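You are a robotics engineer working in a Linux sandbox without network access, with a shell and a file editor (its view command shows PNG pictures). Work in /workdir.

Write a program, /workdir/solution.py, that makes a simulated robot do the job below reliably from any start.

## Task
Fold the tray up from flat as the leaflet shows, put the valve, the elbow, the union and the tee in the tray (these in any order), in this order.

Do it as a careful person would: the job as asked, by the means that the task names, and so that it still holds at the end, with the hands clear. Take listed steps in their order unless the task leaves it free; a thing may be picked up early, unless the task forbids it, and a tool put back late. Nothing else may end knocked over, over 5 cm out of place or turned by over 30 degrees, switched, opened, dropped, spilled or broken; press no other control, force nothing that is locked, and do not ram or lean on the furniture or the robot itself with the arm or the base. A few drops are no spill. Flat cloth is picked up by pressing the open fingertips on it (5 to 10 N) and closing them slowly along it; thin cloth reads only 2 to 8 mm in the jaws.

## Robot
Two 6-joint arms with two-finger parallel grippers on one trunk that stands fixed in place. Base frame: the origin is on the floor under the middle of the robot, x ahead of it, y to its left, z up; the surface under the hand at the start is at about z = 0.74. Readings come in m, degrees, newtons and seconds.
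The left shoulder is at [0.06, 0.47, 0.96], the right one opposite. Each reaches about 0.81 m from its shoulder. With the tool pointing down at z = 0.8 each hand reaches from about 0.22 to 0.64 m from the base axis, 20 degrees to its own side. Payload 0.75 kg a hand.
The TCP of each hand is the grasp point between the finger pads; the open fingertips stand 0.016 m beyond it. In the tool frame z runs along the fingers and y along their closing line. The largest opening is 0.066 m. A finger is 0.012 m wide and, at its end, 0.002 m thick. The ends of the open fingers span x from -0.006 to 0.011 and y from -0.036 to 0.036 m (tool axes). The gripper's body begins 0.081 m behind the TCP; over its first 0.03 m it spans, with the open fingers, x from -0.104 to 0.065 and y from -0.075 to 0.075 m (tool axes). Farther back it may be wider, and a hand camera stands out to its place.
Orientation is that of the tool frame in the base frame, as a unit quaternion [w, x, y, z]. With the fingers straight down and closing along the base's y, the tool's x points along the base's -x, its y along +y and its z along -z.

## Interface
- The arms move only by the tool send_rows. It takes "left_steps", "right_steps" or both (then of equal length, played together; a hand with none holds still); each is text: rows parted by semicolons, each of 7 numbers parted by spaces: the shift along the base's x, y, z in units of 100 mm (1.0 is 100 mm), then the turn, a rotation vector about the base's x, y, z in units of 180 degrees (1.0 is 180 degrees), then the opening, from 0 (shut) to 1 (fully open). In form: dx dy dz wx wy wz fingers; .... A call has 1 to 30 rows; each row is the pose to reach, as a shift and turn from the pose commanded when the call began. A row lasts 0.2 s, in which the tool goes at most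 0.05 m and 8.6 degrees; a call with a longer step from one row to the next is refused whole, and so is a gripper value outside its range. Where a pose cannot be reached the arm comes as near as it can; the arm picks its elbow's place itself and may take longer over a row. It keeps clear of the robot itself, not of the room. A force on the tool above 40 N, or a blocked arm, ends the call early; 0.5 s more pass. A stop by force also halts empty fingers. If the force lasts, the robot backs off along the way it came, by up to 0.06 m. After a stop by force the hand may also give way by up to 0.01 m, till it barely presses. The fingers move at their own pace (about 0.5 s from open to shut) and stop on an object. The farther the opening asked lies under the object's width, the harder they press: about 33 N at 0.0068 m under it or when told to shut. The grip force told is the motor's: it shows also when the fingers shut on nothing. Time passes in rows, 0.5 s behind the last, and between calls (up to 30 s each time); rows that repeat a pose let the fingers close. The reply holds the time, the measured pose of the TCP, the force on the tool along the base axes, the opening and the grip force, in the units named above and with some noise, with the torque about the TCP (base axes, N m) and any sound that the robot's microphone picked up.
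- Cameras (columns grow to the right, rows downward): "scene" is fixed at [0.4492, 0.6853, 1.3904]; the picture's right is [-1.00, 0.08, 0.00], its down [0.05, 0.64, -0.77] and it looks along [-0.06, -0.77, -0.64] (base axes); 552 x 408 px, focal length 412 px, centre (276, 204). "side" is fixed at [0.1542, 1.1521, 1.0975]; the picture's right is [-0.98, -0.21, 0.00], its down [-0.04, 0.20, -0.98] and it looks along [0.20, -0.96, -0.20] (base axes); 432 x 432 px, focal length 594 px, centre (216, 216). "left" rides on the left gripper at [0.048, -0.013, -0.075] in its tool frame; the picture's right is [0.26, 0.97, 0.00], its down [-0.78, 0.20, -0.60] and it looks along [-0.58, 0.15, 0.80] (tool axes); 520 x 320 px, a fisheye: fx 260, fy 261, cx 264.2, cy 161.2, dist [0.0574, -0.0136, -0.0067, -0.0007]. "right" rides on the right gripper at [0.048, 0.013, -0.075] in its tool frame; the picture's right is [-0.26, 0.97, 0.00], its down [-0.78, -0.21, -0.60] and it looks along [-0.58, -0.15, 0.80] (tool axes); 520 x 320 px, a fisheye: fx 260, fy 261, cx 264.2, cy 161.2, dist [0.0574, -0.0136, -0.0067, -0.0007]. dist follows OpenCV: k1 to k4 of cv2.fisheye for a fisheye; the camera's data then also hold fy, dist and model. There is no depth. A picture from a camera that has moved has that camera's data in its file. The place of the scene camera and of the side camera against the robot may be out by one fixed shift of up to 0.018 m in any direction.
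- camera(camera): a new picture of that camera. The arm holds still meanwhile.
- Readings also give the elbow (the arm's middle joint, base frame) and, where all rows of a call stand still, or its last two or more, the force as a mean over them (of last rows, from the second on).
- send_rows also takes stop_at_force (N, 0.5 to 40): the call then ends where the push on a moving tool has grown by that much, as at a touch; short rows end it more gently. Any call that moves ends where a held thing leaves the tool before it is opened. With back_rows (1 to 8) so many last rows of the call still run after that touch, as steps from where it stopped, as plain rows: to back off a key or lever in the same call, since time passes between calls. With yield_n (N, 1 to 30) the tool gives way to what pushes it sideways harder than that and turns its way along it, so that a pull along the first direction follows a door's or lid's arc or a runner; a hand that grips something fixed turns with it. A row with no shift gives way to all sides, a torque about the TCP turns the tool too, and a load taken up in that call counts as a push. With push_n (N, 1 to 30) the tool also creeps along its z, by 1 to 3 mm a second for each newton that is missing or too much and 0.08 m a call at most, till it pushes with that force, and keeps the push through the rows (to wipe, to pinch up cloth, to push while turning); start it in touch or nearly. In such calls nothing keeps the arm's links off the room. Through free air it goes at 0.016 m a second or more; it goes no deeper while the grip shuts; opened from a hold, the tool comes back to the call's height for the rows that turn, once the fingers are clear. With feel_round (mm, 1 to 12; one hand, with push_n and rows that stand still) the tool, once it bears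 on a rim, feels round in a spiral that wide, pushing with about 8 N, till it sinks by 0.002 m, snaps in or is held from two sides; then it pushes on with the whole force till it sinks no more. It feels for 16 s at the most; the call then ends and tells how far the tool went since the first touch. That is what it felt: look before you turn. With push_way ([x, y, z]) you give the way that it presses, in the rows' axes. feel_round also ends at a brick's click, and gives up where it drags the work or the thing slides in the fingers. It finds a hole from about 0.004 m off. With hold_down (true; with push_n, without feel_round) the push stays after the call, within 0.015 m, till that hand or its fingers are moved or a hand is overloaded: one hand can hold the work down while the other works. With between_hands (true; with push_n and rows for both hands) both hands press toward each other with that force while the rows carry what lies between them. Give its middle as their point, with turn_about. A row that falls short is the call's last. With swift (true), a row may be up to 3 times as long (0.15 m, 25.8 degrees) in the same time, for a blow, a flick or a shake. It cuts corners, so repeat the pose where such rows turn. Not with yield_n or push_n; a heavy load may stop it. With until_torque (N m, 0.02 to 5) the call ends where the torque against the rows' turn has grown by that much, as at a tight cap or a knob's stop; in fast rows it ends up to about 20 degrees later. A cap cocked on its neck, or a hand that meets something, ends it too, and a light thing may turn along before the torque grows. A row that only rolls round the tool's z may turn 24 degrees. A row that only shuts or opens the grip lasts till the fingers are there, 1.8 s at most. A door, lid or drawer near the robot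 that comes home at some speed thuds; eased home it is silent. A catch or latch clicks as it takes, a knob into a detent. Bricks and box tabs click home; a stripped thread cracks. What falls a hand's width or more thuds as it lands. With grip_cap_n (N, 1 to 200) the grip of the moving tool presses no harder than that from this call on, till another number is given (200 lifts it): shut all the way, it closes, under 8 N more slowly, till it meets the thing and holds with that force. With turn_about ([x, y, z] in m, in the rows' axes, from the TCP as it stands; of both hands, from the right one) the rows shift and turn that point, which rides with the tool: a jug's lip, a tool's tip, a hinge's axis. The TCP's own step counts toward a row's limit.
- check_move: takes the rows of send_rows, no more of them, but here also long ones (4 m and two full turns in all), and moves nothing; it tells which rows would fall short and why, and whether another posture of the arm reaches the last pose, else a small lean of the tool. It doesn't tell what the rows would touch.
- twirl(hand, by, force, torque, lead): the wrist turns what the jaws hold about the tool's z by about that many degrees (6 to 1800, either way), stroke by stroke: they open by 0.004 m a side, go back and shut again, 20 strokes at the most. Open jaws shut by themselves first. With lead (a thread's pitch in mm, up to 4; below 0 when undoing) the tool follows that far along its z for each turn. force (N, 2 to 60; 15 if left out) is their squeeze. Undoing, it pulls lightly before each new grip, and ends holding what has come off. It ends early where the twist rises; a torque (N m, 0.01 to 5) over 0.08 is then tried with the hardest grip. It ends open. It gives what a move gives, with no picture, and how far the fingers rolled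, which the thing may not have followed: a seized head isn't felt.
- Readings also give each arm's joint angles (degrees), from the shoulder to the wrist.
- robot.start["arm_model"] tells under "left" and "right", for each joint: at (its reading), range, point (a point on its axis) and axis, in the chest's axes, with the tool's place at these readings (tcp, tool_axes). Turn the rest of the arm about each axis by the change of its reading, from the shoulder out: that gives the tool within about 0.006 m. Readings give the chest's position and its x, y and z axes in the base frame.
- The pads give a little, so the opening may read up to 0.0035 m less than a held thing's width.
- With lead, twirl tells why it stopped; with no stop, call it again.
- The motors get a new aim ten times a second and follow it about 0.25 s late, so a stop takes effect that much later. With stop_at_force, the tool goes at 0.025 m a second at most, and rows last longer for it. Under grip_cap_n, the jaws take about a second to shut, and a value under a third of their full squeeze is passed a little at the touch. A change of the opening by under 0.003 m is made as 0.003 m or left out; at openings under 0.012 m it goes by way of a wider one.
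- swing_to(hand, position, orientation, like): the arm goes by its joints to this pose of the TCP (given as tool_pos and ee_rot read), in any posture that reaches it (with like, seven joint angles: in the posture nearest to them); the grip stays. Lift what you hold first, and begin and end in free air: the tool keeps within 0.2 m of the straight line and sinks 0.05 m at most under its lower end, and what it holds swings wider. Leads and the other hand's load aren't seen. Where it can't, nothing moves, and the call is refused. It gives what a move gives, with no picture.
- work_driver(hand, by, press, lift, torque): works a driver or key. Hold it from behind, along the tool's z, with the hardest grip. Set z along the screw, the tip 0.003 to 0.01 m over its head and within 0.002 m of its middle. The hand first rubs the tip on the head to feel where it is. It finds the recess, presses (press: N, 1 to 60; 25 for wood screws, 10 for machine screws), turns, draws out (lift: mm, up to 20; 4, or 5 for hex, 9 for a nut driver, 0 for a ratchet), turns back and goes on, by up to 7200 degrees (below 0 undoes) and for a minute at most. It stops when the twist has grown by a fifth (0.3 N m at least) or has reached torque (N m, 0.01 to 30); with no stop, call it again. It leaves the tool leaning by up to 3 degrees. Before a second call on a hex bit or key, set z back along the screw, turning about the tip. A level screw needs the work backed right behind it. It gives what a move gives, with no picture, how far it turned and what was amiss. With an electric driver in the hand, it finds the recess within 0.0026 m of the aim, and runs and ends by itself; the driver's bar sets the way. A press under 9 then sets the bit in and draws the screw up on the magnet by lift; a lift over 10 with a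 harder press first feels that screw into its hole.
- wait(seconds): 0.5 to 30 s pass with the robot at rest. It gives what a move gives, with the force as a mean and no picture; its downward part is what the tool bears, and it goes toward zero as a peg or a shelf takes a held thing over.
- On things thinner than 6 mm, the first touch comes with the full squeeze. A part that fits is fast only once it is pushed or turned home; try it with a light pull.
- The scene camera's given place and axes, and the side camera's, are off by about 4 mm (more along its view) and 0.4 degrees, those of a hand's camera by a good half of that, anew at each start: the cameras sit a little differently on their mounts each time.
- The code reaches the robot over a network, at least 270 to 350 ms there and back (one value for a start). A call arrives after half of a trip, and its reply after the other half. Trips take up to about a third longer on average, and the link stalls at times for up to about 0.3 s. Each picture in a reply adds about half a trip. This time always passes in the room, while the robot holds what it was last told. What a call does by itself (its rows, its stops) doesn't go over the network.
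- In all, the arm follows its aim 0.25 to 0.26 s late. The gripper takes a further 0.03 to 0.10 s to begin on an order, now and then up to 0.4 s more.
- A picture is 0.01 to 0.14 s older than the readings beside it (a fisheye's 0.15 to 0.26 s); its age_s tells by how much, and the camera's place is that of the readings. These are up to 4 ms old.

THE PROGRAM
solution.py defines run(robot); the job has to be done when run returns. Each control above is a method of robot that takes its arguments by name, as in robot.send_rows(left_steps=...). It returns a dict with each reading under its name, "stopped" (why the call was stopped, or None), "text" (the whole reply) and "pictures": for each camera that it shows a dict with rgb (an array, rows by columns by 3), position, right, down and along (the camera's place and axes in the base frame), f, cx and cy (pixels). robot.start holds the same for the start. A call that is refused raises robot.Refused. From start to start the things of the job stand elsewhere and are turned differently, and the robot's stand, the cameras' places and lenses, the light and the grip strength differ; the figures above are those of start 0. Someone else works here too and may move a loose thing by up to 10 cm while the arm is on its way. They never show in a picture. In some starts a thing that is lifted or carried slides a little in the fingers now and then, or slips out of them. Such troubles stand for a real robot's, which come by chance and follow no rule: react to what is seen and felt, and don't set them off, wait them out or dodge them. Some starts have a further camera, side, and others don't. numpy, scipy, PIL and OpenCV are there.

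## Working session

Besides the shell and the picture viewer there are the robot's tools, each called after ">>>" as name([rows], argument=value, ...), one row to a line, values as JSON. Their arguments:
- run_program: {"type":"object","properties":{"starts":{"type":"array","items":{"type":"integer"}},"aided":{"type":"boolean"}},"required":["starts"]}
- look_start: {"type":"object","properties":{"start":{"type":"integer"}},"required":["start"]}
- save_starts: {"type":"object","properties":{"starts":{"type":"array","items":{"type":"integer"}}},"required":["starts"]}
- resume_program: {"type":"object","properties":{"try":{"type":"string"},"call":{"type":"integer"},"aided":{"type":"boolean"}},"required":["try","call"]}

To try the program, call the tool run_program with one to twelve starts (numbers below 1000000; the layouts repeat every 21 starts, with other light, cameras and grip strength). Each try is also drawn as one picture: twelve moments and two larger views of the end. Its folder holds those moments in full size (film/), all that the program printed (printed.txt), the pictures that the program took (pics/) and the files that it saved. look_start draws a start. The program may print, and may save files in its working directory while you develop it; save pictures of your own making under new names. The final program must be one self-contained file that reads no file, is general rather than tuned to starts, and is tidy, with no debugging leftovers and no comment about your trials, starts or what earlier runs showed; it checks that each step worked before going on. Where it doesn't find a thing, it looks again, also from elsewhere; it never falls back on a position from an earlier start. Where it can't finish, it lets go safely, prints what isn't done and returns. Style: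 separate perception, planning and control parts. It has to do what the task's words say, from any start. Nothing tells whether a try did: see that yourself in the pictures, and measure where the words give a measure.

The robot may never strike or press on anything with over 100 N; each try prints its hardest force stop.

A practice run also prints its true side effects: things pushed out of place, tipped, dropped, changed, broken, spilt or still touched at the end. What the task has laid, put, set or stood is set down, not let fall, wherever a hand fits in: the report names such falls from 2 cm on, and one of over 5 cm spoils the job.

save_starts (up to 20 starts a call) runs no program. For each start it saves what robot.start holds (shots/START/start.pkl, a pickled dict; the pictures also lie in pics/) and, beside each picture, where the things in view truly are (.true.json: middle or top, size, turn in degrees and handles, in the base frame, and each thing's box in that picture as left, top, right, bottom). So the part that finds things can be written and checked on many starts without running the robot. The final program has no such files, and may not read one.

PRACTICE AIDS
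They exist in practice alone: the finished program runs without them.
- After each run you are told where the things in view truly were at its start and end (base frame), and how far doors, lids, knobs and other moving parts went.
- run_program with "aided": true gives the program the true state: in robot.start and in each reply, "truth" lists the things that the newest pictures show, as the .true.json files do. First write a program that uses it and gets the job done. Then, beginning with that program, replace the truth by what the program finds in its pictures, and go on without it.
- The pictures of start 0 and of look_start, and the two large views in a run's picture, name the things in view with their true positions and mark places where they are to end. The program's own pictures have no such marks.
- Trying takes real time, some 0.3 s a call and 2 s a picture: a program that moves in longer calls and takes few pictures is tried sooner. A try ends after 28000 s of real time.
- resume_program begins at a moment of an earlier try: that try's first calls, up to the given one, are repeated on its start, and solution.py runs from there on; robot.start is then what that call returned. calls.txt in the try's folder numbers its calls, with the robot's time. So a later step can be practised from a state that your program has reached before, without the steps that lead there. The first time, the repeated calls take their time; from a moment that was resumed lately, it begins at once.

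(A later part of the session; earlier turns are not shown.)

>>> run_program(starts=[42,44,46,47,50,53,56,57,58,62], aided=true)

```text
start 42: the program ran to its end; ended at 104 s after 53 calls; force stops 0; side effects: none; picture: runs/054_start42/film.png
truly, at the start (base frame, m): tray middle [0.347, -0.01, 0.741], turned 78.0 degrees; valve middle [0.398, 0.339, 0.763], turned 95.0 degrees; tray inside top [0.344, -0.009, 0.743], turned 78.0 degrees; elbow middle [0.296, -0.331, 0.752], turned -92.0 degrees; union middle [0.54, 0.269, 0.761], turned 174.0 degrees; tee middle [0.375, -0.342, 0.752], turned 66.0 degrees; tray right back ear middle [0.278, 0.144, 0.741], turned to 0.0 degrees (shut 90.0, open 0.0); tray right wall top middle [0.382, 0.156, 0.741], turned to 0.0 degrees (shut 90.0, open 0.0); tray right outer wall middle [0.375, 0.125, 0.741], turned to 0.0 degrees (shut 90.0, open 0.0); tray right inner wall middle [0.388, 0.188, 0.741], turned to 0.0 degrees (shut 90.0, open 0.0); tray left back ear middle [0.223, -0.124, 0.741], turned to 0.0 degrees (shut 90.0, open 0.0); tray back wall middle [0.249, 0.01, 0.741], turned to -0.0 degrees (shut 90.0, open 0.0); tray left outer wall middle [0.32, -0.145, 0.741], turned to 0.0 degrees (shut 90.0, open 0.0); tray right front ear middle [0.472, 0.104, 0.741], turned to 0.0 degrees (shut 90.0, open 0.0); tray left wall top middle [0.313, -0.176, 0.741], turned to 0.0 degrees (shut 90.0, open 0.0); tray left inner wall middle [0.307, -0.208, 0.741], turned to 0.0 degrees (shut 90.0, open 0.0)
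truly, at the end (base frame, m): tray middle [0.407, 0.004, 0.742], turned 104.0 degrees; valve middle [0.321, 0.372, 0.763], turned 96.0 degrees; tray inside top [0.403, 0.003, 0.743], turned 104.0 degrees; elbow middle [0.296, -0.331, 0.752], turned -92.0 degrees; union middle [0.472, 0.371, 0.761], turned 178.0 degrees; tee middle [0.375, -0.342, 0.752], turned 66.0 degrees; tray left inner wall middle [0.456, -0.192, 0.742], turned to -0.0 degrees (shut 90.0, open 0.0); tray right inner wall middle [0.358, 0.199, 0.742], turned to -0.0 degrees (shut 90.0, open 0.0); tray left wall top middle [0.449, -0.161, 0.742], turned to 0.1 degrees (shut 90.0, open 0.0); tray right wall top middle [0.365, 0.168, 0.742], turned to 0.1 degrees (shut 90.0, open 0.0); tray left outer wall middle [0.441, -0.13, 0.742], turned to 0.0 degrees (shut 90.0, open 0.0); tray right outer wall middle [0.373, 0.137, 0.741], turned to -0.0 degrees (shut 90.0, open 0.0); tray right back ear middle [0.277, 0.112, 0.742], turned to 0.0 degrees (shut 90.0, open 0.0); tray left front ear middle [0.537, -0.105, 0.742], turned to 0.0 degrees (shut 90.0, open 0.0); tray left back ear middle [0.344, -0.153, 0.742], turned to 0.0 degrees (shut 90.0, open 0.0); tray right front ear middle [0.47, 0.161, 0.742], turned to 0.0 degrees (shut 90.0, open 0.0)
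truly, parts that move: tray right back ear turns from 90 (shut) to 0 (open) degrees: 0 at the start, 0 to 0 on the way, 0 at the end; tray right wall top turns from 90 (shut) to 0 (open) degrees: 0 at the start, 0 to 0.1 on the way, 0.1 at the end; tray right outer wall turns from 90 (shut) to 0 (open) degrees: 0 at the start, 0 to 0 on the way, -0 at the end; tray right inner wall turns from 90 (shut) to 0 (open) degrees: 0 at the start, 0 to 0 on the way, -0 at the end; tray left back ear turns from 90 (shut) to 0 (open) degrees: 0 at the start, 0 to 0 on the way, 0 at the end; tray back wall turns from 90 (shut) to 0 (open) degrees: -0 at the start, -0 to -0 on the way, -0 at the end; tray left outer wall turns from 90 (shut) to 0 (open) degrees: 0 at the start, 0 to 0 on the way, 0 at the end; tray right front ear turns from 90 (shut) to 0 (open) degrees: 0 at the start, 0 to 0 on the way, 0 at the end

start 44: the program ran to its end; ended at 170 s after 86 calls; force stops 0; side effects: none; picture: runs/054_start44/film.png
truly, at the start (base frame, m): tray middle [0.385, 0.141, 0.741], turned -104.0 degrees; valve middle [0.298, 0.373, 0.763], turned 86.0 degrees; tray inside top [0.389, 0.14, 0.743], turned -104.0 degrees; elbow middle [0.528, -0.099, 0.752], turned -163.0 degrees; union middle [0.361, 0.439, 0.761], turned 0.0 degrees; tee middle [0.4, -0.206, 0.752], turned -149.0 degrees; tray right front ear middle [0.256, 0.031, 0.741], turned to 0.0 degrees (shut 90.0, open 0.0); tray right wall top middle [0.345, -0.024, 0.741], turned to 0.0 degrees (shut 90.0, open 0.0); tray right outer wall middle [0.353, 0.007, 0.741], turned to 0.0 degrees (shut 90.0, open 0.0); tray right inner wall middle [0.338, -0.055, 0.741], turned to 0.0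 degrees (shut 90.0, open 0.0); tray left inner wall middle [0.433, 0.337, 0.741], turned to 0.0 degrees (shut 90.0, open 0.0); tray left wall top middle [0.425, 0.306, 0.741], turned to 0.0 degrees (shut 90.0, open 0.0); tray left outer wall middle [0.418, 0.275, 0.741], turned to 0.0 degrees (shut 90.0, open 0.0); tray front wall middle [0.287, 0.165, 0.741], turned to 0.0 degrees (shut 90.0, open 0.0); tray right back ear middle [0.449, -0.016, 0.741], turned to 0.0 degrees (shut 90.0, open 0.0); tray left front ear middle [0.321, 0.298, 0.741], turned to 0.0 degrees (shut 90.0, open 0.0)
truly, at the end (base frame, m): tray middle [0.408, 0.003, 0.741], turned -77.0 degrees; valve middle [0.472, 0.472, 0.763], turned 81.0 degrees; tray inside top [0.412, 0.004, 0.743], turned -77.0 degrees; elbow middle [0.47, -0.372, 0.752], turned -164.0 degrees; union middle [0.295, 0.449, 0.761], turned 1.0 degrees; tee middle [0.345, -0.37, 0.752], turned -149.0 degrees; tray right inner wall middle [0.454, -0.193, 0.742], turned to -0.0 degrees (shut 90.0, open 0.0); tray right wall top middle [0.447, -0.162, 0.742], turned to 0.1 degrees (shut 90.0, open 0.0); tray left inner wall middle [0.361, 0.2, 0.742], turned to -0.0 degrees (shut 90.0, open 0.0); tray left wall top middle [0.369, 0.169, 0.742], turned to 0.2 degrees (shut 90.0, open 0.0); tray right outer wall middle [0.439, -0.13, 0.741], turned to -0.0 degrees (shut 90.0, open 0.0); tray left outer wall middle [0.376, 0.137, 0.741], turned to -0.0 degrees (shut 90.0, open 0.0); tray left front ear middle [0.28, 0.114, 0.742], turned to 0.0 degrees (shut 90.0, open 0.0); tray right back ear middle [0.536, -0.107, 0.742], turned to 0.0 degrees (shut 90.0, open 0.0); tray right front ear middle [0.343, -0.153, 0.742],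 turned to 0.0 degrees (shut 90.0, open 0.0); tray left back ear middle [0.473, 0.16, 0.742], turned to 0.0 degrees (shut 90.0, open 0.0)
truly, parts that move: tray right front ear turns from 90 (shut) to 0 (open) degrees: 0 at the start, 0 to 0 on the way, 0 at the end; tray right wall top turns from 90 (shut) to 0 (open) degrees: 0 at the start, 0 to 0.1 on the way, 0.1 at the end; tray right outer wall turns from 90 (shut) to 0 (open) degrees: 0 at the start, 0 to 0 on the way, -0 at the end; tray right inner wall turns from 90 (shut) to 0 (open) degrees: 0 at the start, 0 to 0 on the way, -0 at the end; tray left inner wall turns from 90 (shut) to 0 (open) degrees: 0 at the start, 0 to 0 on the way, -0 at the end; tray left wall top turns from 90 (shut) to 0 (open) degrees: 0 at the start, 0 to 0.2 on the way, 0.2 at the end; tray left outer wall turns from 90 (shut) to 0 (open) degrees: 0 at the start, 0 to 0 on the way, -0 at the end; tray front wall turns from 90 (shut) to 0 (open) degrees: 0 at the start, 0 to 0 on the way, 0 at the end

start 46: the program ran to its end; ended at 158 s after 70 calls; force stops 0; side effects: none; picture: runs/054_start46/film.png
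truly, at the start (base frame, m): tray middle [0.412, 0.15, 0.741], turned -104.0 degrees; valve middle [0.475, 0.457, 0.763], turned -64.0 degrees; tray inside top [0.416, 0.149, 0.743], turned -104.0 degrees; elbow middle [0.362, -0.356, 0.752], turned 163.0 degrees; union middle [0.289, 0.365, 0.761], turned -18.0 degrees; tee middle [0.469, -0.212, 0.752], turned 156.0 degrees; tray right inner wall middle [0.362, -0.045, 0.741], turned to 0.0 degrees (shut 90.0, open 0.0); tray right wall top middle [0.37, -0.015, 0.741], turned to 0.0 degrees (shut 90.0, open 0.0); tray right front ear middle [0.282, 0.042, 0.741], turned to 0.0 degrees (shut 90.0, open 0.0); tray front wall middle [0.315, 0.175, 0.741], turned to 0.0 degrees (shut 90.0, open 0.0); tray right outer wall middle [0.378, 0.017, 0.741], turned to 0.0 degrees (shut 90.0, open 0.0); tray left front ear middle [0.35, 0.308, 0.741], turned to 0.0 degrees (shut 90.0, open 0.0); tray left outer wall middle [0.447, 0.283, 0.741], turned to 0.0 degrees (shut 90.0, open 0.0); tray left wall top middle [0.455, 0.315, 0.741], turned to 0.0 degrees (shut 90.0, open 0.0); tray left inner wall middle [0.463, 0.345, 0.741], turned to 0.0 degrees (shut 90.0, open 0.0); tray right back ear middle [0.474, -0.007, 0.741], turned to 0.0 degrees (shut 90.0, open 0.0)
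truly, at the end (base frame, m): tray middle [0.409, -0.002, 0.742], turned -76.0 degrees; valve middle [0.475, 0.457, 0.763], turned -64.0 degrees; tray inside top [0.413, -0.001, 0.743], turned -76.0 degrees; elbow middle [0.362, -0.356, 0.752], turned 163.0 degrees; union middle [0.299, 0.441, 0.761], turned -16.0 degrees; tee middle [0.481, -0.373, 0.752], turned 157.0 degrees; tray right inner wall middle [0.458, -0.198, 0.742], turned to -0.0 degrees (shut 90.0, open 0.0); tray left inner wall middle [0.36, 0.193, 0.742], turned to -0.0 degrees (shut 90.0, open 0.0); tray right wall top middle [0.45, -0.167, 0.742], turned to 0.1 degrees (shut 90.0, open 0.0); tray left wall top middle [0.368, 0.162, 0.742], turned to 0.1 degrees (shut 90.0, open 0.0); tray right outer wall middle [0.442, -0.136, 0.741], turned to 0.0 degrees (shut 90.0, open 0.0); tray left outer wall middle [0.376, 0.131, 0.742], turned to -0.0 degrees (shut 90.0, open 0.0); tray left front ear middle [0.28, 0.107, 0.742], turned to 0.0 degrees (shut 90.0, open 0.0); tray right back ear middle [0.538, -0.112, 0.742], turned to 0.0 degrees (shut 90.0, open 0.0); tray right front ear middle [0.346, -0.159, 0.742], turned to 0.0 degrees (shut 90.0, open 0.0); tray left back ear middle [0.472, 0.155, 0.742], turned to 0.0 degrees (shut 90.0, open 0.0)
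truly, parts that move: tray right inner wall turns from 90 (shut) to 0 (open) degrees: 0 at the start, 0 to 0 on the way, -0 at the end; tray right wall top turns from 90 (shut) to 0 (open) degrees: 0 at the start, 0 to 0.1 on the way, 0.1 at the end; tray right front ear turns from 90 (shut) to 0 (open) degrees: 0 at the start, 0 to 0 on the way, 0 at the end; tray front wall turns from 90 (shut) to 0 (open) degrees: 0 at the start, 0 to 0 on the way, 0 at the end; tray right outer wall turns from 90 (shut) to 0 (open) degrees: 0 at the start, 0 to 0 on the way, 0 at the end; tray left front ear turns from 90 (shut) to 0 (open) degrees: 0 at the start, 0 to 0 on the way, 0 at the end; tray left outer wall turns from 90 (shut) to 0 (open) degrees: 0 at the start, 0 to 0 on the way, -0 at the end; tray left wall top turns from 90 (shut) to 0 (open) degrees: 0 at the start, 0 to 0.1 on the way, 0.1 at the end

start 47: the program ran to its end; ended at 124 s after 60 calls; force stops 0; side effects: none; picture: runs/054_start47/film.png
truly, at the start (base frame, m): tray middle [0.438, 0.024, 0.741], turned -111.0 degrees; valve middle [0.306, 0.411, 0.763], turned -74.0 degrees; tray inside top [0.441, 0.023, 0.743], turned -111.0 degrees; elbow middle [0.582, -0.112, 0.752], turned 0.0 degrees; union middle [0.409, 0.475, 0.761], turned -121.0 degrees; tee middle [0.377, -0.267, 0.752], turned 93.0 degrees; tray left front ear middle [0.393, 0.188, 0.741], turned to 0.0 degrees (shut 90.0, open 0.0); tray right front ear middle [0.296, -0.069, 0.741], turned to 0.0 degrees (shut 90.0, open 0.0); tray right outer wall middle [0.389, -0.104, 0.741], turned to 0.0 degrees (shut 90.0, open 0.0); tray right wall top middle [0.377, -0.135, 0.741], turned to 0.0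 degrees (shut 90.0, open 0.0); tray right inner wall middle [0.366, -0.164, 0.741], turned to 0.0 degrees (shut 90.0, open 0.0); tray front wall middle [0.343, 0.06, 0.741], turned to 0.0 degrees (shut 90.0, open 0.0); tray left outer wall middle [0.486, 0.153, 0.741], turned to 0.0 degrees (shut 90.0, open 0.0); tray left wall top middle [0.498, 0.183, 0.741], turned to 0.0 degrees (shut 90.0, open 0.0); tray left inner wall middle [0.509, 0.213, 0.741], turned to 0.0 degrees (shut 90.0, open 0.0); tray right back ear middle [0.482, -0.139, 0.741], turned to 0.0 degrees (shut 90.0, open 0.0)
truly, at the end (base frame, m): tray middle [0.408, 0.001, 0.741], turned -77.0 degrees; valve middle [0.306, 0.411, 0.763], turned -74.0 degrees; tray inside top [0.412, 0.001, 0.743], turned -77.0 degrees; elbow middle [0.473, -0.37, 0.752], turned 1.0 degrees; union middle [0.409, 0.475, 0.761], turned -121.0 degrees; tee middle [0.298, -0.347, 0.752], turned 91.0 degrees; tray right inner wall middle [0.453, -0.196, 0.742], turned to -0.0 degrees (shut 90.0, open 0.0); tray left inner wall middle [0.363, 0.197, 0.742], turned to -0.0 degrees (shut 90.0, open 0.0); tray right wall top middle [0.446, -0.165, 0.742], turned to 0.1 degrees (shut 90.0, open 0.0); tray left wall top middle [0.37, 0.166, 0.742], turned to 0.1 degrees (shut 90.0, open 0.0); tray right outer wall middle [0.439, -0.133, 0.741], turned to -0.0 degrees (shut 90.0, open 0.0); tray left outer wall middle [0.377, 0.135, 0.741], turned to -0.0 degrees (shut 90.0, open 0.0); tray right back ear middle [0.535, -0.111, 0.742], turned to 0.0 degrees (shut 90.0, open 0.0); tray left front ear middle [0.281, 0.112, 0.742], turned to 0.0 degrees (shut 90.0, open 0.0); tray right front ear middle [0.342, -0.155, 0.742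], turned to 0.0 degrees (shut 90.0, open 0.0); tray left back ear middle [0.474, 0.156, 0.742], turned to 0.0 degrees (shut 90.0, open 0.0)
truly, parts that move: tray left front ear turns from 90 (shut) to 0 (open) degrees: 0 at the start, 0 to 0 on the way, 0 at the end; tray right front ear turns from 90 (shut) to 0 (open) degrees: 0 at the start, 0 to 0 on the way, 0 at the end; tray right outer wall turns from 90 (shut) to 0 (open) degrees: 0 at the start, 0 to 0 on the way, -0 at the end; tray right wall top turns from 90 (shut) to 0 (open) degrees: 0 at the start, 0 to 0.1 on the way, 0.1 at the end; tray right inner wall turns from 90 (shut) to 0 (open) degrees: 0 at the start, 0 to 0 on the way, -0 at the end; tray front wall turns from 90 (shut) to 0 (open) degrees: 0 at the start, 0 to 0 on the way, 0 at the end; tray left outer wall turns from 90 (shut) to 0 (open) degrees: 0 at the start, 0 to 0 on the way, -0 at the end; tray left wall top turns from 90 (shut) to 0 (open) degrees: 0 at the start, 0 to 0.1 on the way, 0.1 at the end

start 50: the program ran to its end; ended at 123 s after 60 calls; force stops 0; side effects: none; picture: runs/054_start50/film.png
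truly, at the start (base frame, m): tray middle [0.496, -0.022, 0.741], turned 92.0 degrees; valve middle [0.562, 0.345, 0.763], turned -73.0 degrees; tray inside top [0.492, -0.022, 0.743], turned 92.0 degrees; elbow middle [0.33, -0.148, 0.752], turned -138.0 degrees; union middle [0.618, 0.25, 0.761], turned -134.0 degrees; tee middle [0.479, -0.312, 0.752], turned 106.0 degrees; tray right back ear middle [0.392, 0.112, 0.741], turned to 0.0 degrees (shut 90.0, open 0.0); tray left back ear middle [0.401, -0.162, 0.741], turned to 0.0 degrees (shut 90.0, open 0.0); tray right inner wall middle [0.489, 0.18, 0.741], turned to 0.0 degrees (shut 90.0, open 0.0); tray right wall top middle [0.49, 0.148, 0.741], turned to 0.0 degrees (shut 90.0, open 0.0); tray right outer wall middle [0.491, 0.116, 0.741], turned to 0.0 degrees (shut 90.0, open 0.0); tray back wall middle [0.395, -0.025, 0.741], turned to 0.0 degrees (shut 90.0, open 0.0); tray left outer wall middle [0.5, -0.159, 0.741], turned to 0.0 degrees (shut 90.0, open 0.0); tray left wall top middle [0.501, -0.192, 0.741], turned to 0.0 degrees (shut 90.0, open 0.0); tray left inner wall middle [0.502, -0.223, 0.741], turned to 0.0 degrees (shut 90.0, open 0.0); tray right front ear middle [0.59, 0.119, 0.741], turned to 0.0 degrees (shut 90.0, open 0.0)
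truly, at the end (base frame, m): tray middle [0.425, 0.004, 0.742], turned 104.0 degrees; valve middle [0.562, 0.345, 0.763], turned -73.0 degrees; tray inside top [0.421, 0.003, 0.743], turned 104.0 degrees; elbow middle [0.332, -0.343, 0.752], turned -137.0 degrees; union middle [0.618, 0.25, 0.761], turned -134.0 degrees; tee middle [0.485, -0.389, 0.752], turned 106.0 degrees; tray left inner wall middle [0.474, -0.192, 0.742], turned to 0.0 degrees (shut 90.0, open 0.0); tray right inner wall middle [0.376, 0.199, 0.742], turned to 0.0 degrees (shut 90.0, open 0.0); tray left wall top middle [0.466, -0.161, 0.742], turned to 0.1 degrees (shut 90.0, open 0.0); tray right wall top middle [0.383, 0.168, 0.742], turned to 0.1 degrees (shut 90.0, open 0.0); tray right outer wall middle [0.391, 0.137, 0.741], turned to -0.0 degrees (shut 90.0, open 0.0); tray left outer wall middle [0.458, -0.13, 0.741], turned to -0.0 degrees (shut 90.0, open 0.0); tray right back ear middle [0.295, 0.113, 0.742], turned to 0.0 degrees (shut 90.0, open 0.0); tray left front ear middle [0.554, -0.105, 0.742], turned to 0.0 degrees (shut 90.0, open 0.0); tray left back ear middle [0.362, -0.153, 0.742], turned to 0.0 degrees (shut 90.0, open 0.0); tray right front ear middle [0.488, 0.161, 0.742], turned to 0.0 degrees (shut 90.0, open 0.0)
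truly, parts that move: tray right back ear turns from 90 (shut) to 0 (open) degrees: 0 at the start, 0 to 0 on the way, 0 at the end; tray left back ear turns from 90 (shut) to 0 (open) degrees: 0 at the start, 0 to 0 on the way, 0 at the end; tray right inner wall turns from 90 (shut) to 0 (open) degrees: 0 at the start, 0 to 0 on the way, 0 at the end; tray right wall top turns from 90 (shut) to 0 (open) degrees: 0 at the start, 0 to 0.1 on the way, 0.1 at the end; tray right outer wall turns from 90 (shut) to 0 (open) degrees: 0 at the start, 0 to 0 on the way, -0 at the end; tray back wall turns from 90 (shut) to 0 (open) degrees: 0 at the start, 0 to 0 on the way, 0 at the end; tray left outer wall turns from 90 (shut) to 0 (open) degrees: 0 at the start, 0 to 0 on the way, -0 at the end; tray left wall top turns from 90 (shut) to 0 (open) degrees: 0 at the start, 0 to 0.1 on the way, 0.1 at the end

start 53: the program ran to its end; ended at 112 s after 53 calls; force stops 0; side effects: none; picture: runs/054_start53/film.png
truly, at the start (base frame, m): tray middle [0.471, -0.043, 0.741], turned -107.0 degrees; valve middle [0.491, 0.27, 0.763], turned -81.0 degrees; tray inside top [0.475, -0.044, 0.743], turned -107.0 degrees; elbow middle [0.584, -0.354, 0.752], turned 129.0 degrees; union middle [0.373, 0.227, 0.761], turned -87.0 degrees; tee middle [0.623, -0.509, 0.752], turned -25.0 degrees; tray right inner wall middle [0.412, -0.236, 0.741], turned to 0.0 degrees (shut 90.0, open 0.0); tray right wall top middle [0.421, -0.205, 0.741], turned to 0.0 degrees (shut 90.0, open 0.0); tray right front ear middle [0.336, -0.145, 0.741], turned to 0.0 degrees (shut 90.0, open 0.0); tray right outer wall middle [0.431, -0.174, 0.741], turned to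 0.0 degrees (shut 90.0, open 0.0); tray left front ear middle [0.416, 0.117, 0.741], turned to 0.0 degrees (shut 90.0, open 0.0); tray front wall middle [0.375, -0.013, 0.741], turned to 0.0 degrees (shut 90.0, open 0.0); tray right back ear middle [0.526, -0.203, 0.741], turned to 0.0 degrees (shut 90.0, open 0.0); tray left outer wall middle [0.511, 0.089, 0.741], turned to 0.0 degrees (shut 90.0, open 0.0); tray left wall top middle [0.521, 0.12, 0.741], turned to 0.0 degrees (shut 90.0, open 0.0); tray left inner wall middle [0.53, 0.15, 0.741], turned to 0.0 degrees (shut 90.0, open 0.0)
truly, at the end (base frame, m): tray middle [0.437, 0.003, 0.742], turned -78.0 degrees; valve middle [0.484, 0.373, 0.763], turned -81.0 degrees; tray inside top [0.441, 0.004, 0.743], turned -78.0 degrees; elbow middle [0.584, -0.354, 0.752], turned 129.0 degrees; union middle [0.383, 0.449, 0.761], turned -89.0 degrees; tee middle [0.623, -0.509, 0.752], turned -25.0 degrees; tray right inner wall middle [0.479, -0.194, 0.742], turned to -0.0 degrees (shut 90.0, open 0.0); tray right wall top middle [0.473, -0.163, 0.742], turned to 0.1 degrees (shut 90.0, open 0.0); tray left inner wall middle [0.396, 0.201, 0.742], turned to 0.0 degrees (shut 90.0, open 0.0); tray left wall top middle [0.402, 0.169, 0.742], turned to 0.1 degrees (shut 90.0, open 0.0); tray right outer wall middle [0.466, -0.131, 0.742], turned to -0.0 degrees (shut 90.0, open 0.0); tray left outer wall middle [0.409, 0.138, 0.741], turned to 0.0 degrees (shut 90.0, open 0.0); tray left front ear middle [0.312, 0.117, 0.742], turned to 0.0 degrees (shut 90.0, open 0.0); tray right back ear middle [0.563, -0.11, 0.742], turned to 0.0 degrees (shut 90.0, open 0.0); tray right front ear middle [0.369, -0.151, 0.742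], turned to 0.0 degrees (shut 90.0, open 0.0); tray left back ear middle [0.506, 0.158, 0.742], turned to 0.0 degrees (shut 90.0, open 0.0)
truly, parts that move: tray right inner wall turns from 90 (shut) to 0 (open) degrees: 0 at the start, 0 to 0 on the way, -0 at the end; tray right wall top turns from 90 (shut) to 0 (open) degrees: 0 at the start, 0 to 0.1 on the way, 0.1 at the end; tray right front ear turns from 90 (shut) to 0 (open) degrees: 0 at the start, 0 to 0 on the way, 0 at the end; tray right outer wall turns from 90 (shut) to 0 (open) degrees: 0 at the start, 0 to 0 on the way, -0 at the end; tray left front ear turns from 90 (shut) to 0 (open) degrees: 0 at the start, 0 to 0 on the way, 0 at the end; tray front wall turns from 90 (shut) to 0 (open) degrees: 0 at the start, 0 to 0 on the way, 0 at the end; tray right back ear turns from 90 (shut) to 0 (open) degrees: 0 at the start, 0 to 0 on the way, 0 at the end; tray left outer wall turns from 90 (shut) to 0 (open) degrees: 0 at the start, 0 to 0 on the way, 0 at the end

start 56: the program ran to its end; ended at 153 s after 79 calls; force stops 0; side effects: none; picture: runs/054_start56/film.png
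truly, at the start (base frame, m): tray middle [0.513, -0.035, 0.741], turned 95.0 degrees; valve middle [0.275, -0.095, 0.763], turned 62.0 degrees; tray inside top [0.509, -0.035, 0.743], turned 95.0 degrees; elbow middle [0.647, -0.405, 0.752], turned -150.0 degrees; union middle [0.529, 0.268, 0.761], turned 129.0 degrees; tee middle [0.353, -0.315, 0.752], turned -171.0 degrees; tray left back ear middle [0.426, -0.18, 0.741], turned to 0.0 degrees (shut 90.0, open 0.0); tray left inner wall middle [0.531, -0.236, 0.741], turned to 0.0 degrees (shut 90.0, open 0.0); tray left wall top middle [0.528, -0.204, 0.741], turned to 0.0 degrees (shut 90.0, open 0.0); tray left outer wall middle [0.525, -0.172, 0.741], turned to 0.0 degrees (shut 90.0, open 0.0); tray right back ear middle [0.402, 0.093, 0.741], turned to 0.0 degrees (shut 90.0, open 0.0); tray back wall middle [0.413, -0.044, 0.741], turned to 0.0 degrees (shut 90.0, open 0.0); tray right outer wall middle [0.501, 0.102, 0.741], turned to 0.0 degrees (shut 90.0, open 0.0); tray right wall top middle [0.498, 0.134, 0.741], turned to 0.0 degrees (shut 90.0, open 0.0); tray left front ear middle [0.624, -0.163, 0.741], turned to 0.0 degrees (shut 90.0, open 0.0); tray right inner wall middle [0.495, 0.166, 0.741], turned to 0.0 degrees (shut 90.0, open 0.0)
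truly, at the end (base frame, m): tray middle [0.41, 0.005, 0.741], turned 102.0 degrees; valve middle [0.289, -0.418, 0.763], turned 63.0 degrees; tray inside top [0.406, 0.004, 0.743], turned 102.0 degrees; elbow middle [0.647, -0.405, 0.752], turned -150.0 degrees; union middle [0.471, 0.373, 0.761], turned 131.0 degrees; tee middle [0.418, -0.392, 0.752], turned -169.0 degrees; tray left inner wall middle [0.453, -0.192, 0.742], turned to 0.0 degrees (shut 90.0, open 0.0); tray left wall top middle [0.446, -0.161, 0.742], turned to 0.1 degrees (shut 90.0, open 0.0); tray right inner wall middle [0.367, 0.202, 0.742], turned to 0.0 degrees (shut 90.0, open 0.0); tray right wall top middle [0.374, 0.171, 0.742], turned to 0.1 degrees (shut 90.0, open 0.0); tray left outer wall middle [0.439, -0.129, 0.741], turned to -0.0 degrees (shut 90.0, open 0.0); tray right outer wall middle [0.381, 0.139, 0.741], turned to 0.0 degrees (shut 90.0, open 0.0); tray right back ear middle [0.284, 0.118, 0.742], turned to 0.0 degrees (shut 90.0, open 0.0); tray left front ear middle [0.536, -0.108, 0.742], turned to 0.0 degrees (shut 90.0, open 0.0); tray left back ear middle [0.342, -0.15, 0.742], turned to 0.0 degrees (shut 90.0, open 0.0); tray right front ear middle [0.478, 0.16, 0.742], turned to 0.0 degrees (shut 90.0, open 0.0)
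truly, parts that move: tray left back ear turns from 90 (shut) to 0 (open) degrees: 0 at the start, 0 to 0 on the way, 0 at the end; tray left inner wall turns from 90 (shut) to 0 (open) degrees: 0 at the start, 0 to 0 on the way, 0 at the end; tray left wall top turns from 90 (shut) to 0 (open) degrees: 0 at the start, 0 to 0.1 on the way, 0.1 at the end; tray left outer wall turns from 90 (shut) to 0 (open) degrees: 0 at the start, 0 to 0 on the way, -0 at the end; tray right back ear turns from 90 (shut) to 0 (open) degrees: 0 at the start, 0 to 0 on the way, 0 at the end; tray back wall turns from 90 (shut) to 0 (open) degrees: 0 at the start, 0 to 0 on the way, 0 at the end; tray right outer wall turns from 90 (shut) to 0 (open) degrees: 0 at the start, 0 to 0 on the way, 0 at the end; tray right wall top turns from 90 (shut) to 0 (open) degrees: 0 at the start, 0 to 0.1 on the way, 0.1 at the end

start 57: the program ran to its end; ended at 139 s after 68 calls; force stops 0; side effects: none; picture: runs/054_start57/film.png
truly, at the start (base frame, m): tray middle [0.412, 0.031, 0.741], turned -102.0 degrees; valve middle [0.31, 0.335, 0.763], turned -121.0 degrees; tray inside top [0.416, 0.03, 0.743], turned -102.0 degrees; elbow middle [0.349, -0.275, 0.752], turned 46.0 degrees; union middle [0.571, 0.057, 0.761], turned 147.0 degrees; tee middle [0.562, -0.309, 0.752], turned -40.0 degrees; tray right inner wall middle [0.37, -0.166, 0.741], turned to 0.0 degrees (shut 90.0, open 0.0); tray right wall top middle [0.377, -0.135, 0.741], turned to 0.0 degrees (shut 90.0, open 0.0); tray right outer wall middle [0.383, -0.103, 0.741], turned to 0.0 degrees (shut 90.0, open 0.0); tray front wall middle [0.314, 0.052, 0.741], turned to 0.0 degrees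 (shut 90.0, open 0.0); tray left front ear middle [0.344, 0.186, 0.741], turned to 0.0 degrees (shut 90.0, open 0.0); tray right back ear middle [0.481, -0.124, 0.741], turned to 0.0 degrees (shut 90.0, open 0.0); tray right front ear middle [0.286, -0.082, 0.741], turned to 0.0 degrees (shut 90.0, open 0.0); tray left outer wall middle [0.441, 0.166, 0.741], turned to 0.0 degrees (shut 90.0, open 0.0); tray left wall top middle [0.448, 0.197, 0.741], turned to 0.0 degrees (shut 90.0, open 0.0); tray left inner wall middle [0.454, 0.229, 0.741], turned to 0.0 degrees (shut 90.0, open 0.0)
truly, at the end (base frame, m): tray middle [0.406, -0.005, 0.742], turned -77.0 degrees; valve middle [0.31, 0.335, 0.763], turned -121.0 degrees; tray inside top [0.41, -0.004, 0.743], turned -77.0 degrees; elbow middle [0.347, -0.384, 0.752], turned 50.0 degrees; union middle [0.461, 0.358, 0.761], turned 129.0 degrees; tee middle [0.467, -0.376, 0.752], turned -37.0 degrees; tray right inner wall middle [0.452, -0.202, 0.742], turned to -0.0 degrees (shut 90.0, open 0.0); tray left inner wall middle [0.36, 0.191, 0.742], turned to -0.0 degrees (shut 90.0, open 0.0); tray right wall top middle [0.445, -0.171, 0.742], turned to 0.2 degrees (shut 90.0, open 0.0); tray left wall top middle [0.368, 0.16, 0.742], turned to 0.1 degrees (shut 90.0, open 0.0); tray right outer wall middle [0.437, -0.139, 0.742], turned to -0.0 degrees (shut 90.0, open 0.0); tray left outer wall middle [0.375, 0.129, 0.741], turned to -0.0 degrees (shut 90.0, open 0.0); tray left front ear middle [0.278, 0.106, 0.742], turned to 0.0 degrees (shut 90.0, open 0.0); tray right back ear middle [0.534, -0.116, 0.742], turned to 0.0 degrees (shut 90.0, open 0.0); tray right front ear middle [0.341, -0.161, 0.742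], turned to 0.0 degrees (shut 90.0, open 0.0); tray left back ear middle [0.472, 0.151, 0.742], turned to 0.0 degrees (shut 90.0, open 0.0)
truly, parts that move: tray right inner wall turns from 90 (shut) to 0 (open) degrees: 0 at the start, 0 to 0 on the way, -0 at the end; tray right wall top turns from 90 (shut) to 0 (open) degrees: 0 at the start, 0 to 0.2 on the way, 0.2 at the end; tray right outer wall turns from 90 (shut) to 0 (open) degrees: 0 at the start, 0 to 0 on the way, -0 at the end; tray front wall turns from 90 (shut) to 0 (open) degrees: 0 at the start, 0 to 0 on the way, 0 at the end; tray left front ear turns from 90 (shut) to 0 (open) degrees: 0 at the start, 0 to 0 on the way, 0 at the end; tray right back ear turns from 90 (shut) to 0 (open) degrees: 0 at the start, 0 to 0 on the way, 0 at the end; tray right front ear turns from 90 (shut) to 0 (open) degrees: 0 at the start, 0 to 0 on the way, 0 at the end; tray left outer wall turns from 90 (shut) to 0 (open) degrees: 0 at the start, 0 to 0 on the way, -0 at the end

start 58: the program ran to its end; ended at 146 s after 75 calls; force stops 0; side effects: none; picture: runs/054_start58/film.png
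truly, at the start (base frame, m): tray middle [0.483, 0.057, 0.741], turned 99.0 degrees; valve middle [0.587, 0.277, 0.763], turned -88.0 degrees; tray inside top [0.479, 0.057, 0.743], turned 99.0 degrees; elbow middle [0.39, -0.263, 0.752], turned 51.0 degrees; union middle [0.457, 0.322, 0.761], turned 34.0 degrees; tee middle [0.521, -0.244, 0.752], turned 56.0 degrees; tray left back ear middle [0.406, -0.094, 0.741], turned to 0.0 degrees (shut 90.0, open 0.0); tray left wall top middle [0.509, -0.111, 0.741], turned to 0.0 degrees (shut 90.0, open 0.0); tray left inner wall middle [0.514, -0.142, 0.741], turned to 0.0 degrees (shut 90.0, open 0.0); tray left outer wall middle [0.504, -0.079, 0.741], turned to 0.0 degrees (shut 90.0, open 0.0); tray right back ear middle [0.364, 0.177, 0.741], turned to 0.0 degrees (shut 90.0, open 0.0); tray back wall middle [0.383, 0.042, 0.741], turned to 0.0 degrees (shut 90.0, open 0.0); tray left front ear middle [0.602, -0.063, 0.741], turned to 0.0 degrees (shut 90.0, open 0.0); tray right outer wall middle [0.462, 0.193, 0.741], turned to 0.0 degrees (shut 90.0, open 0.0); tray right wall top middle [0.457, 0.225, 0.741], turned to 0.0 degrees (shut 90.0, open 0.0); tray right inner wall middle [0.452, 0.256, 0.741], turned to 0.0 degrees (shut 90.0, open 0.0)
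truly, at the end (base frame, m): tray middle [0.413, 0.009, 0.742], turned 104.0 degrees; valve middle [0.482, 0.473, 0.763], turned -89.0 degrees; tray inside top [0.41, 0.008, 0.743], turned 104.0 degrees; elbow middle [0.402, -0.365, 0.752], turned 52.0 degrees; union middle [0.41, 0.378, 0.761], turned 34.0 degrees; tee middle [0.475, -0.469, 0.752], turned 57.0 degrees; tray left inner wall middle [0.462, -0.187, 0.742], turned to -0.0 degrees (shut 90.0, open 0.0); tray left wall top middle [0.454, -0.156, 0.742], turned to 0.1 degrees (shut 90.0, open 0.0); tray right inner wall middle [0.365, 0.205, 0.742], turned to -0.0 degrees (shut 90.0, open 0.0); tray right wall top middle [0.373, 0.174, 0.742], turned to 0.1 degrees (shut 90.0, open 0.0); tray left outer wall middle [0.446, -0.124, 0.741], turned to 0.0 degrees (shut 90.0, open 0.0); tray right outer wall middle [0.381, 0.143, 0.742], turned to -0.0 degrees (shut 90.0, open 0.0); tray left back ear middle [0.35, -0.148, 0.742], turned to 0.0 degrees (shut 90.0, open 0.0); tray left front ear middle [0.543, -0.1, 0.742], turned to 0.0 degrees (shut 90.0, open 0.0); tray right back ear middle [0.284, 0.119, 0.742], turned to 0.0 degrees (shut 90.0, open 0.0); tray right front ear middle [0.477, 0.166, 0.742], turned to 0.0 degrees (shut 90.0, open 0.0)
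truly, parts that move: tray left back ear turns from 90 (shut) to 0 (open) degrees: 0 at the start, 0 to 0 on the way, 0 at the end; tray left wall top turns from 90 (shut) to 0 (open) degrees: 0 at the start, 0 to 0.1 on the way, 0.1 at the end; tray left inner wall turns from 90 (shut) to 0 (open) degrees: 0 at the start, 0 to 0 on the way, -0 at the end; tray left outer wall turns from 90 (shut) to 0 (open) degrees: 0 at the start, 0 to 0 on the way, 0 at the end; tray right back ear turns from 90 (shut) to 0 (open) degrees: 0 at the start, 0 to 0 on the way, 0 at the end; tray back wall turns from 90 (shut) to 0 (open) degrees: 0 at the start, 0 to 0 on the way, 0 at the end; tray left front ear turns from 90 (shut) to 0 (open) degrees: 0 at the start, 0 to 0 on the way, 0 at the end; tray right outer wall turns from 90 (shut) to 0 (open) degrees: 0 at the start, 0 to 0 on the way, -0 at the end

start 62: the program ran to its end; ended at 57 s after 32 calls; force stops 2, the hardest at 54 N; side effects: none; picture: runs/054_start62/film.png
truly, at the start (base frame, m): tray middle [0.417, -0.125, 0.741], turned -118.0 degrees; valve middle [0.681, 0.194, 0.763], turned 83.0 degrees; tray inside top [0.42, -0.127, 0.743], turned -118.0 degrees; elbow middle [0.367, -0.497, 0.752], turned -118.0 degrees; union middle [0.302, 0.216, 0.761], turned 16.0 degrees; tee middle [0.447, -0.361, 0.752], turned -20.0 degrees; tray left front ear middle [0.393, 0.042, 0.741], turned to 0.0 degrees (shut 90.0, open 0.0); tray right back ear middle [0.441, -0.293, 0.741], turned to 0.0 degrees (shut 90.0, open 0.0); tray right wall top middle [0.337, -0.275, 0.741], turned to 0.0 degrees (shut 90.0, open 0.0); tray right outer wall middle [0.353, -0.247, 0.741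], turned to 0.0 degrees (shut 90.0, open 0.0); tray right inner wall middle [0.323, -0.304, 0.741], turned to 0.0 degrees (shut 90.0, open 0.0); tray front wall middle [0.328, -0.078, 0.741], turned to 0.0 degrees (shut 90.0, open 0.0); tray left outer wall middle [0.481, -0.004, 0.741], turned to 0.0 degrees (shut 90.0, open 0.0); tray left wall top middle [0.496, 0.025, 0.741], turned to 0.0 degrees (shut 90.0, open 0.0); tray left inner wall middle [0.511, 0.053, 0.741], turned to 0.0 degrees (shut 90.0, open 0.0); tray back wall middle [0.506, -0.172, 0.741], turned to 0.0 degrees (shut 90.0, open 0.0)
truly, at the end (base frame, m): tray middle [0.417, -0.125, 0.741], turned -118.0 degrees; valve middle [0.681, 0.194, 0.763], turned 83.0 degrees; tray inside top [0.42, -0.127, 0.743], turned -118.0 degrees; elbow middle [0.367, -0.497, 0.752], turned -118.0 degrees; union middle [0.298, 0.221, 0.761], turned 1.0 degrees; tee middle [0.447, -0.361, 0.752], turned -20.0 degrees; tray left front ear middle [0.393, 0.042, 0.741], turned to 0.0 degrees (shut 90.0, open 0.0); tray right back ear middle [0.441, -0.293, 0.741], turned to 0.0 degrees (shut 90.0, open 0.0); tray left inner wall middle [0.511, 0.053, 0.741], turned to 0.0 degrees (shut 90.0, open 0.0); tray right inner wall middle [0.323, -0.304, 0.741], turned to 0.0 degrees (shut 90.0, open 0.0); tray left wall top middle [0.496, 0.025, 0.741], turned to 0.0 degrees (shut 90.0, open 0.0); tray right wall top middle [0.337, -0.275, 0.741], turned to 0.0 degrees (shut 90.0, open 0.0); tray right outer wall middle [0.353, -0.247, 0.741], turned to 0.0 degrees (shut 90.0, open 0.0); tray left outer wall middle [0.481, -0.004, 0.741], turned to 0.0 degrees (shut 90.0, open 0.0); tray front wall middle [0.328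, -0.078, 0.741], turned to 0.0 degrees (shut 90.0, open 0.0); tray back wall middle [0.506, -0.172, 0.741], turned to 0.0 degrees (shut 90.0, open 0.0)
truly, parts that move: tray left front ear turns from 90 (shut) to 0 (open) degrees: 0 at the start, 0 to 0 on the way, 0 at the end; tray right back ear turns from 90 (shut) to 0 (open) degrees: 0 at the start, 0 to 0 on the way, 0 at the end; tray right wall top turns from 90 (shut) to 0 (open) degrees: 0 at the start, 0 to 0 on the way, 0 at the end; tray right outer wall turns from 90 (shut) to 0 (open) degrees: 0 at the start, 0 to 0 on the way, 0 at the end; tray right inner wall turns from 90 (shut) to 0 (open) degrees: 0 at the start, 0 to 0 on the way, 0 at the end; tray front wall turns from 90 (shut) to 0 (open) degrees: 0 at the start, 0 to 0 on the way, 0 at the end; tray left outer wall turns from 90 (shut) to 0 (open) degrees: 0 at the start, 0 to 0 on the way, 0 at the end; tray left wall top turns from 90 (shut) to 0 (open) degrees: 0 at the start, 0 to 0 on the way, 0 at the end
```

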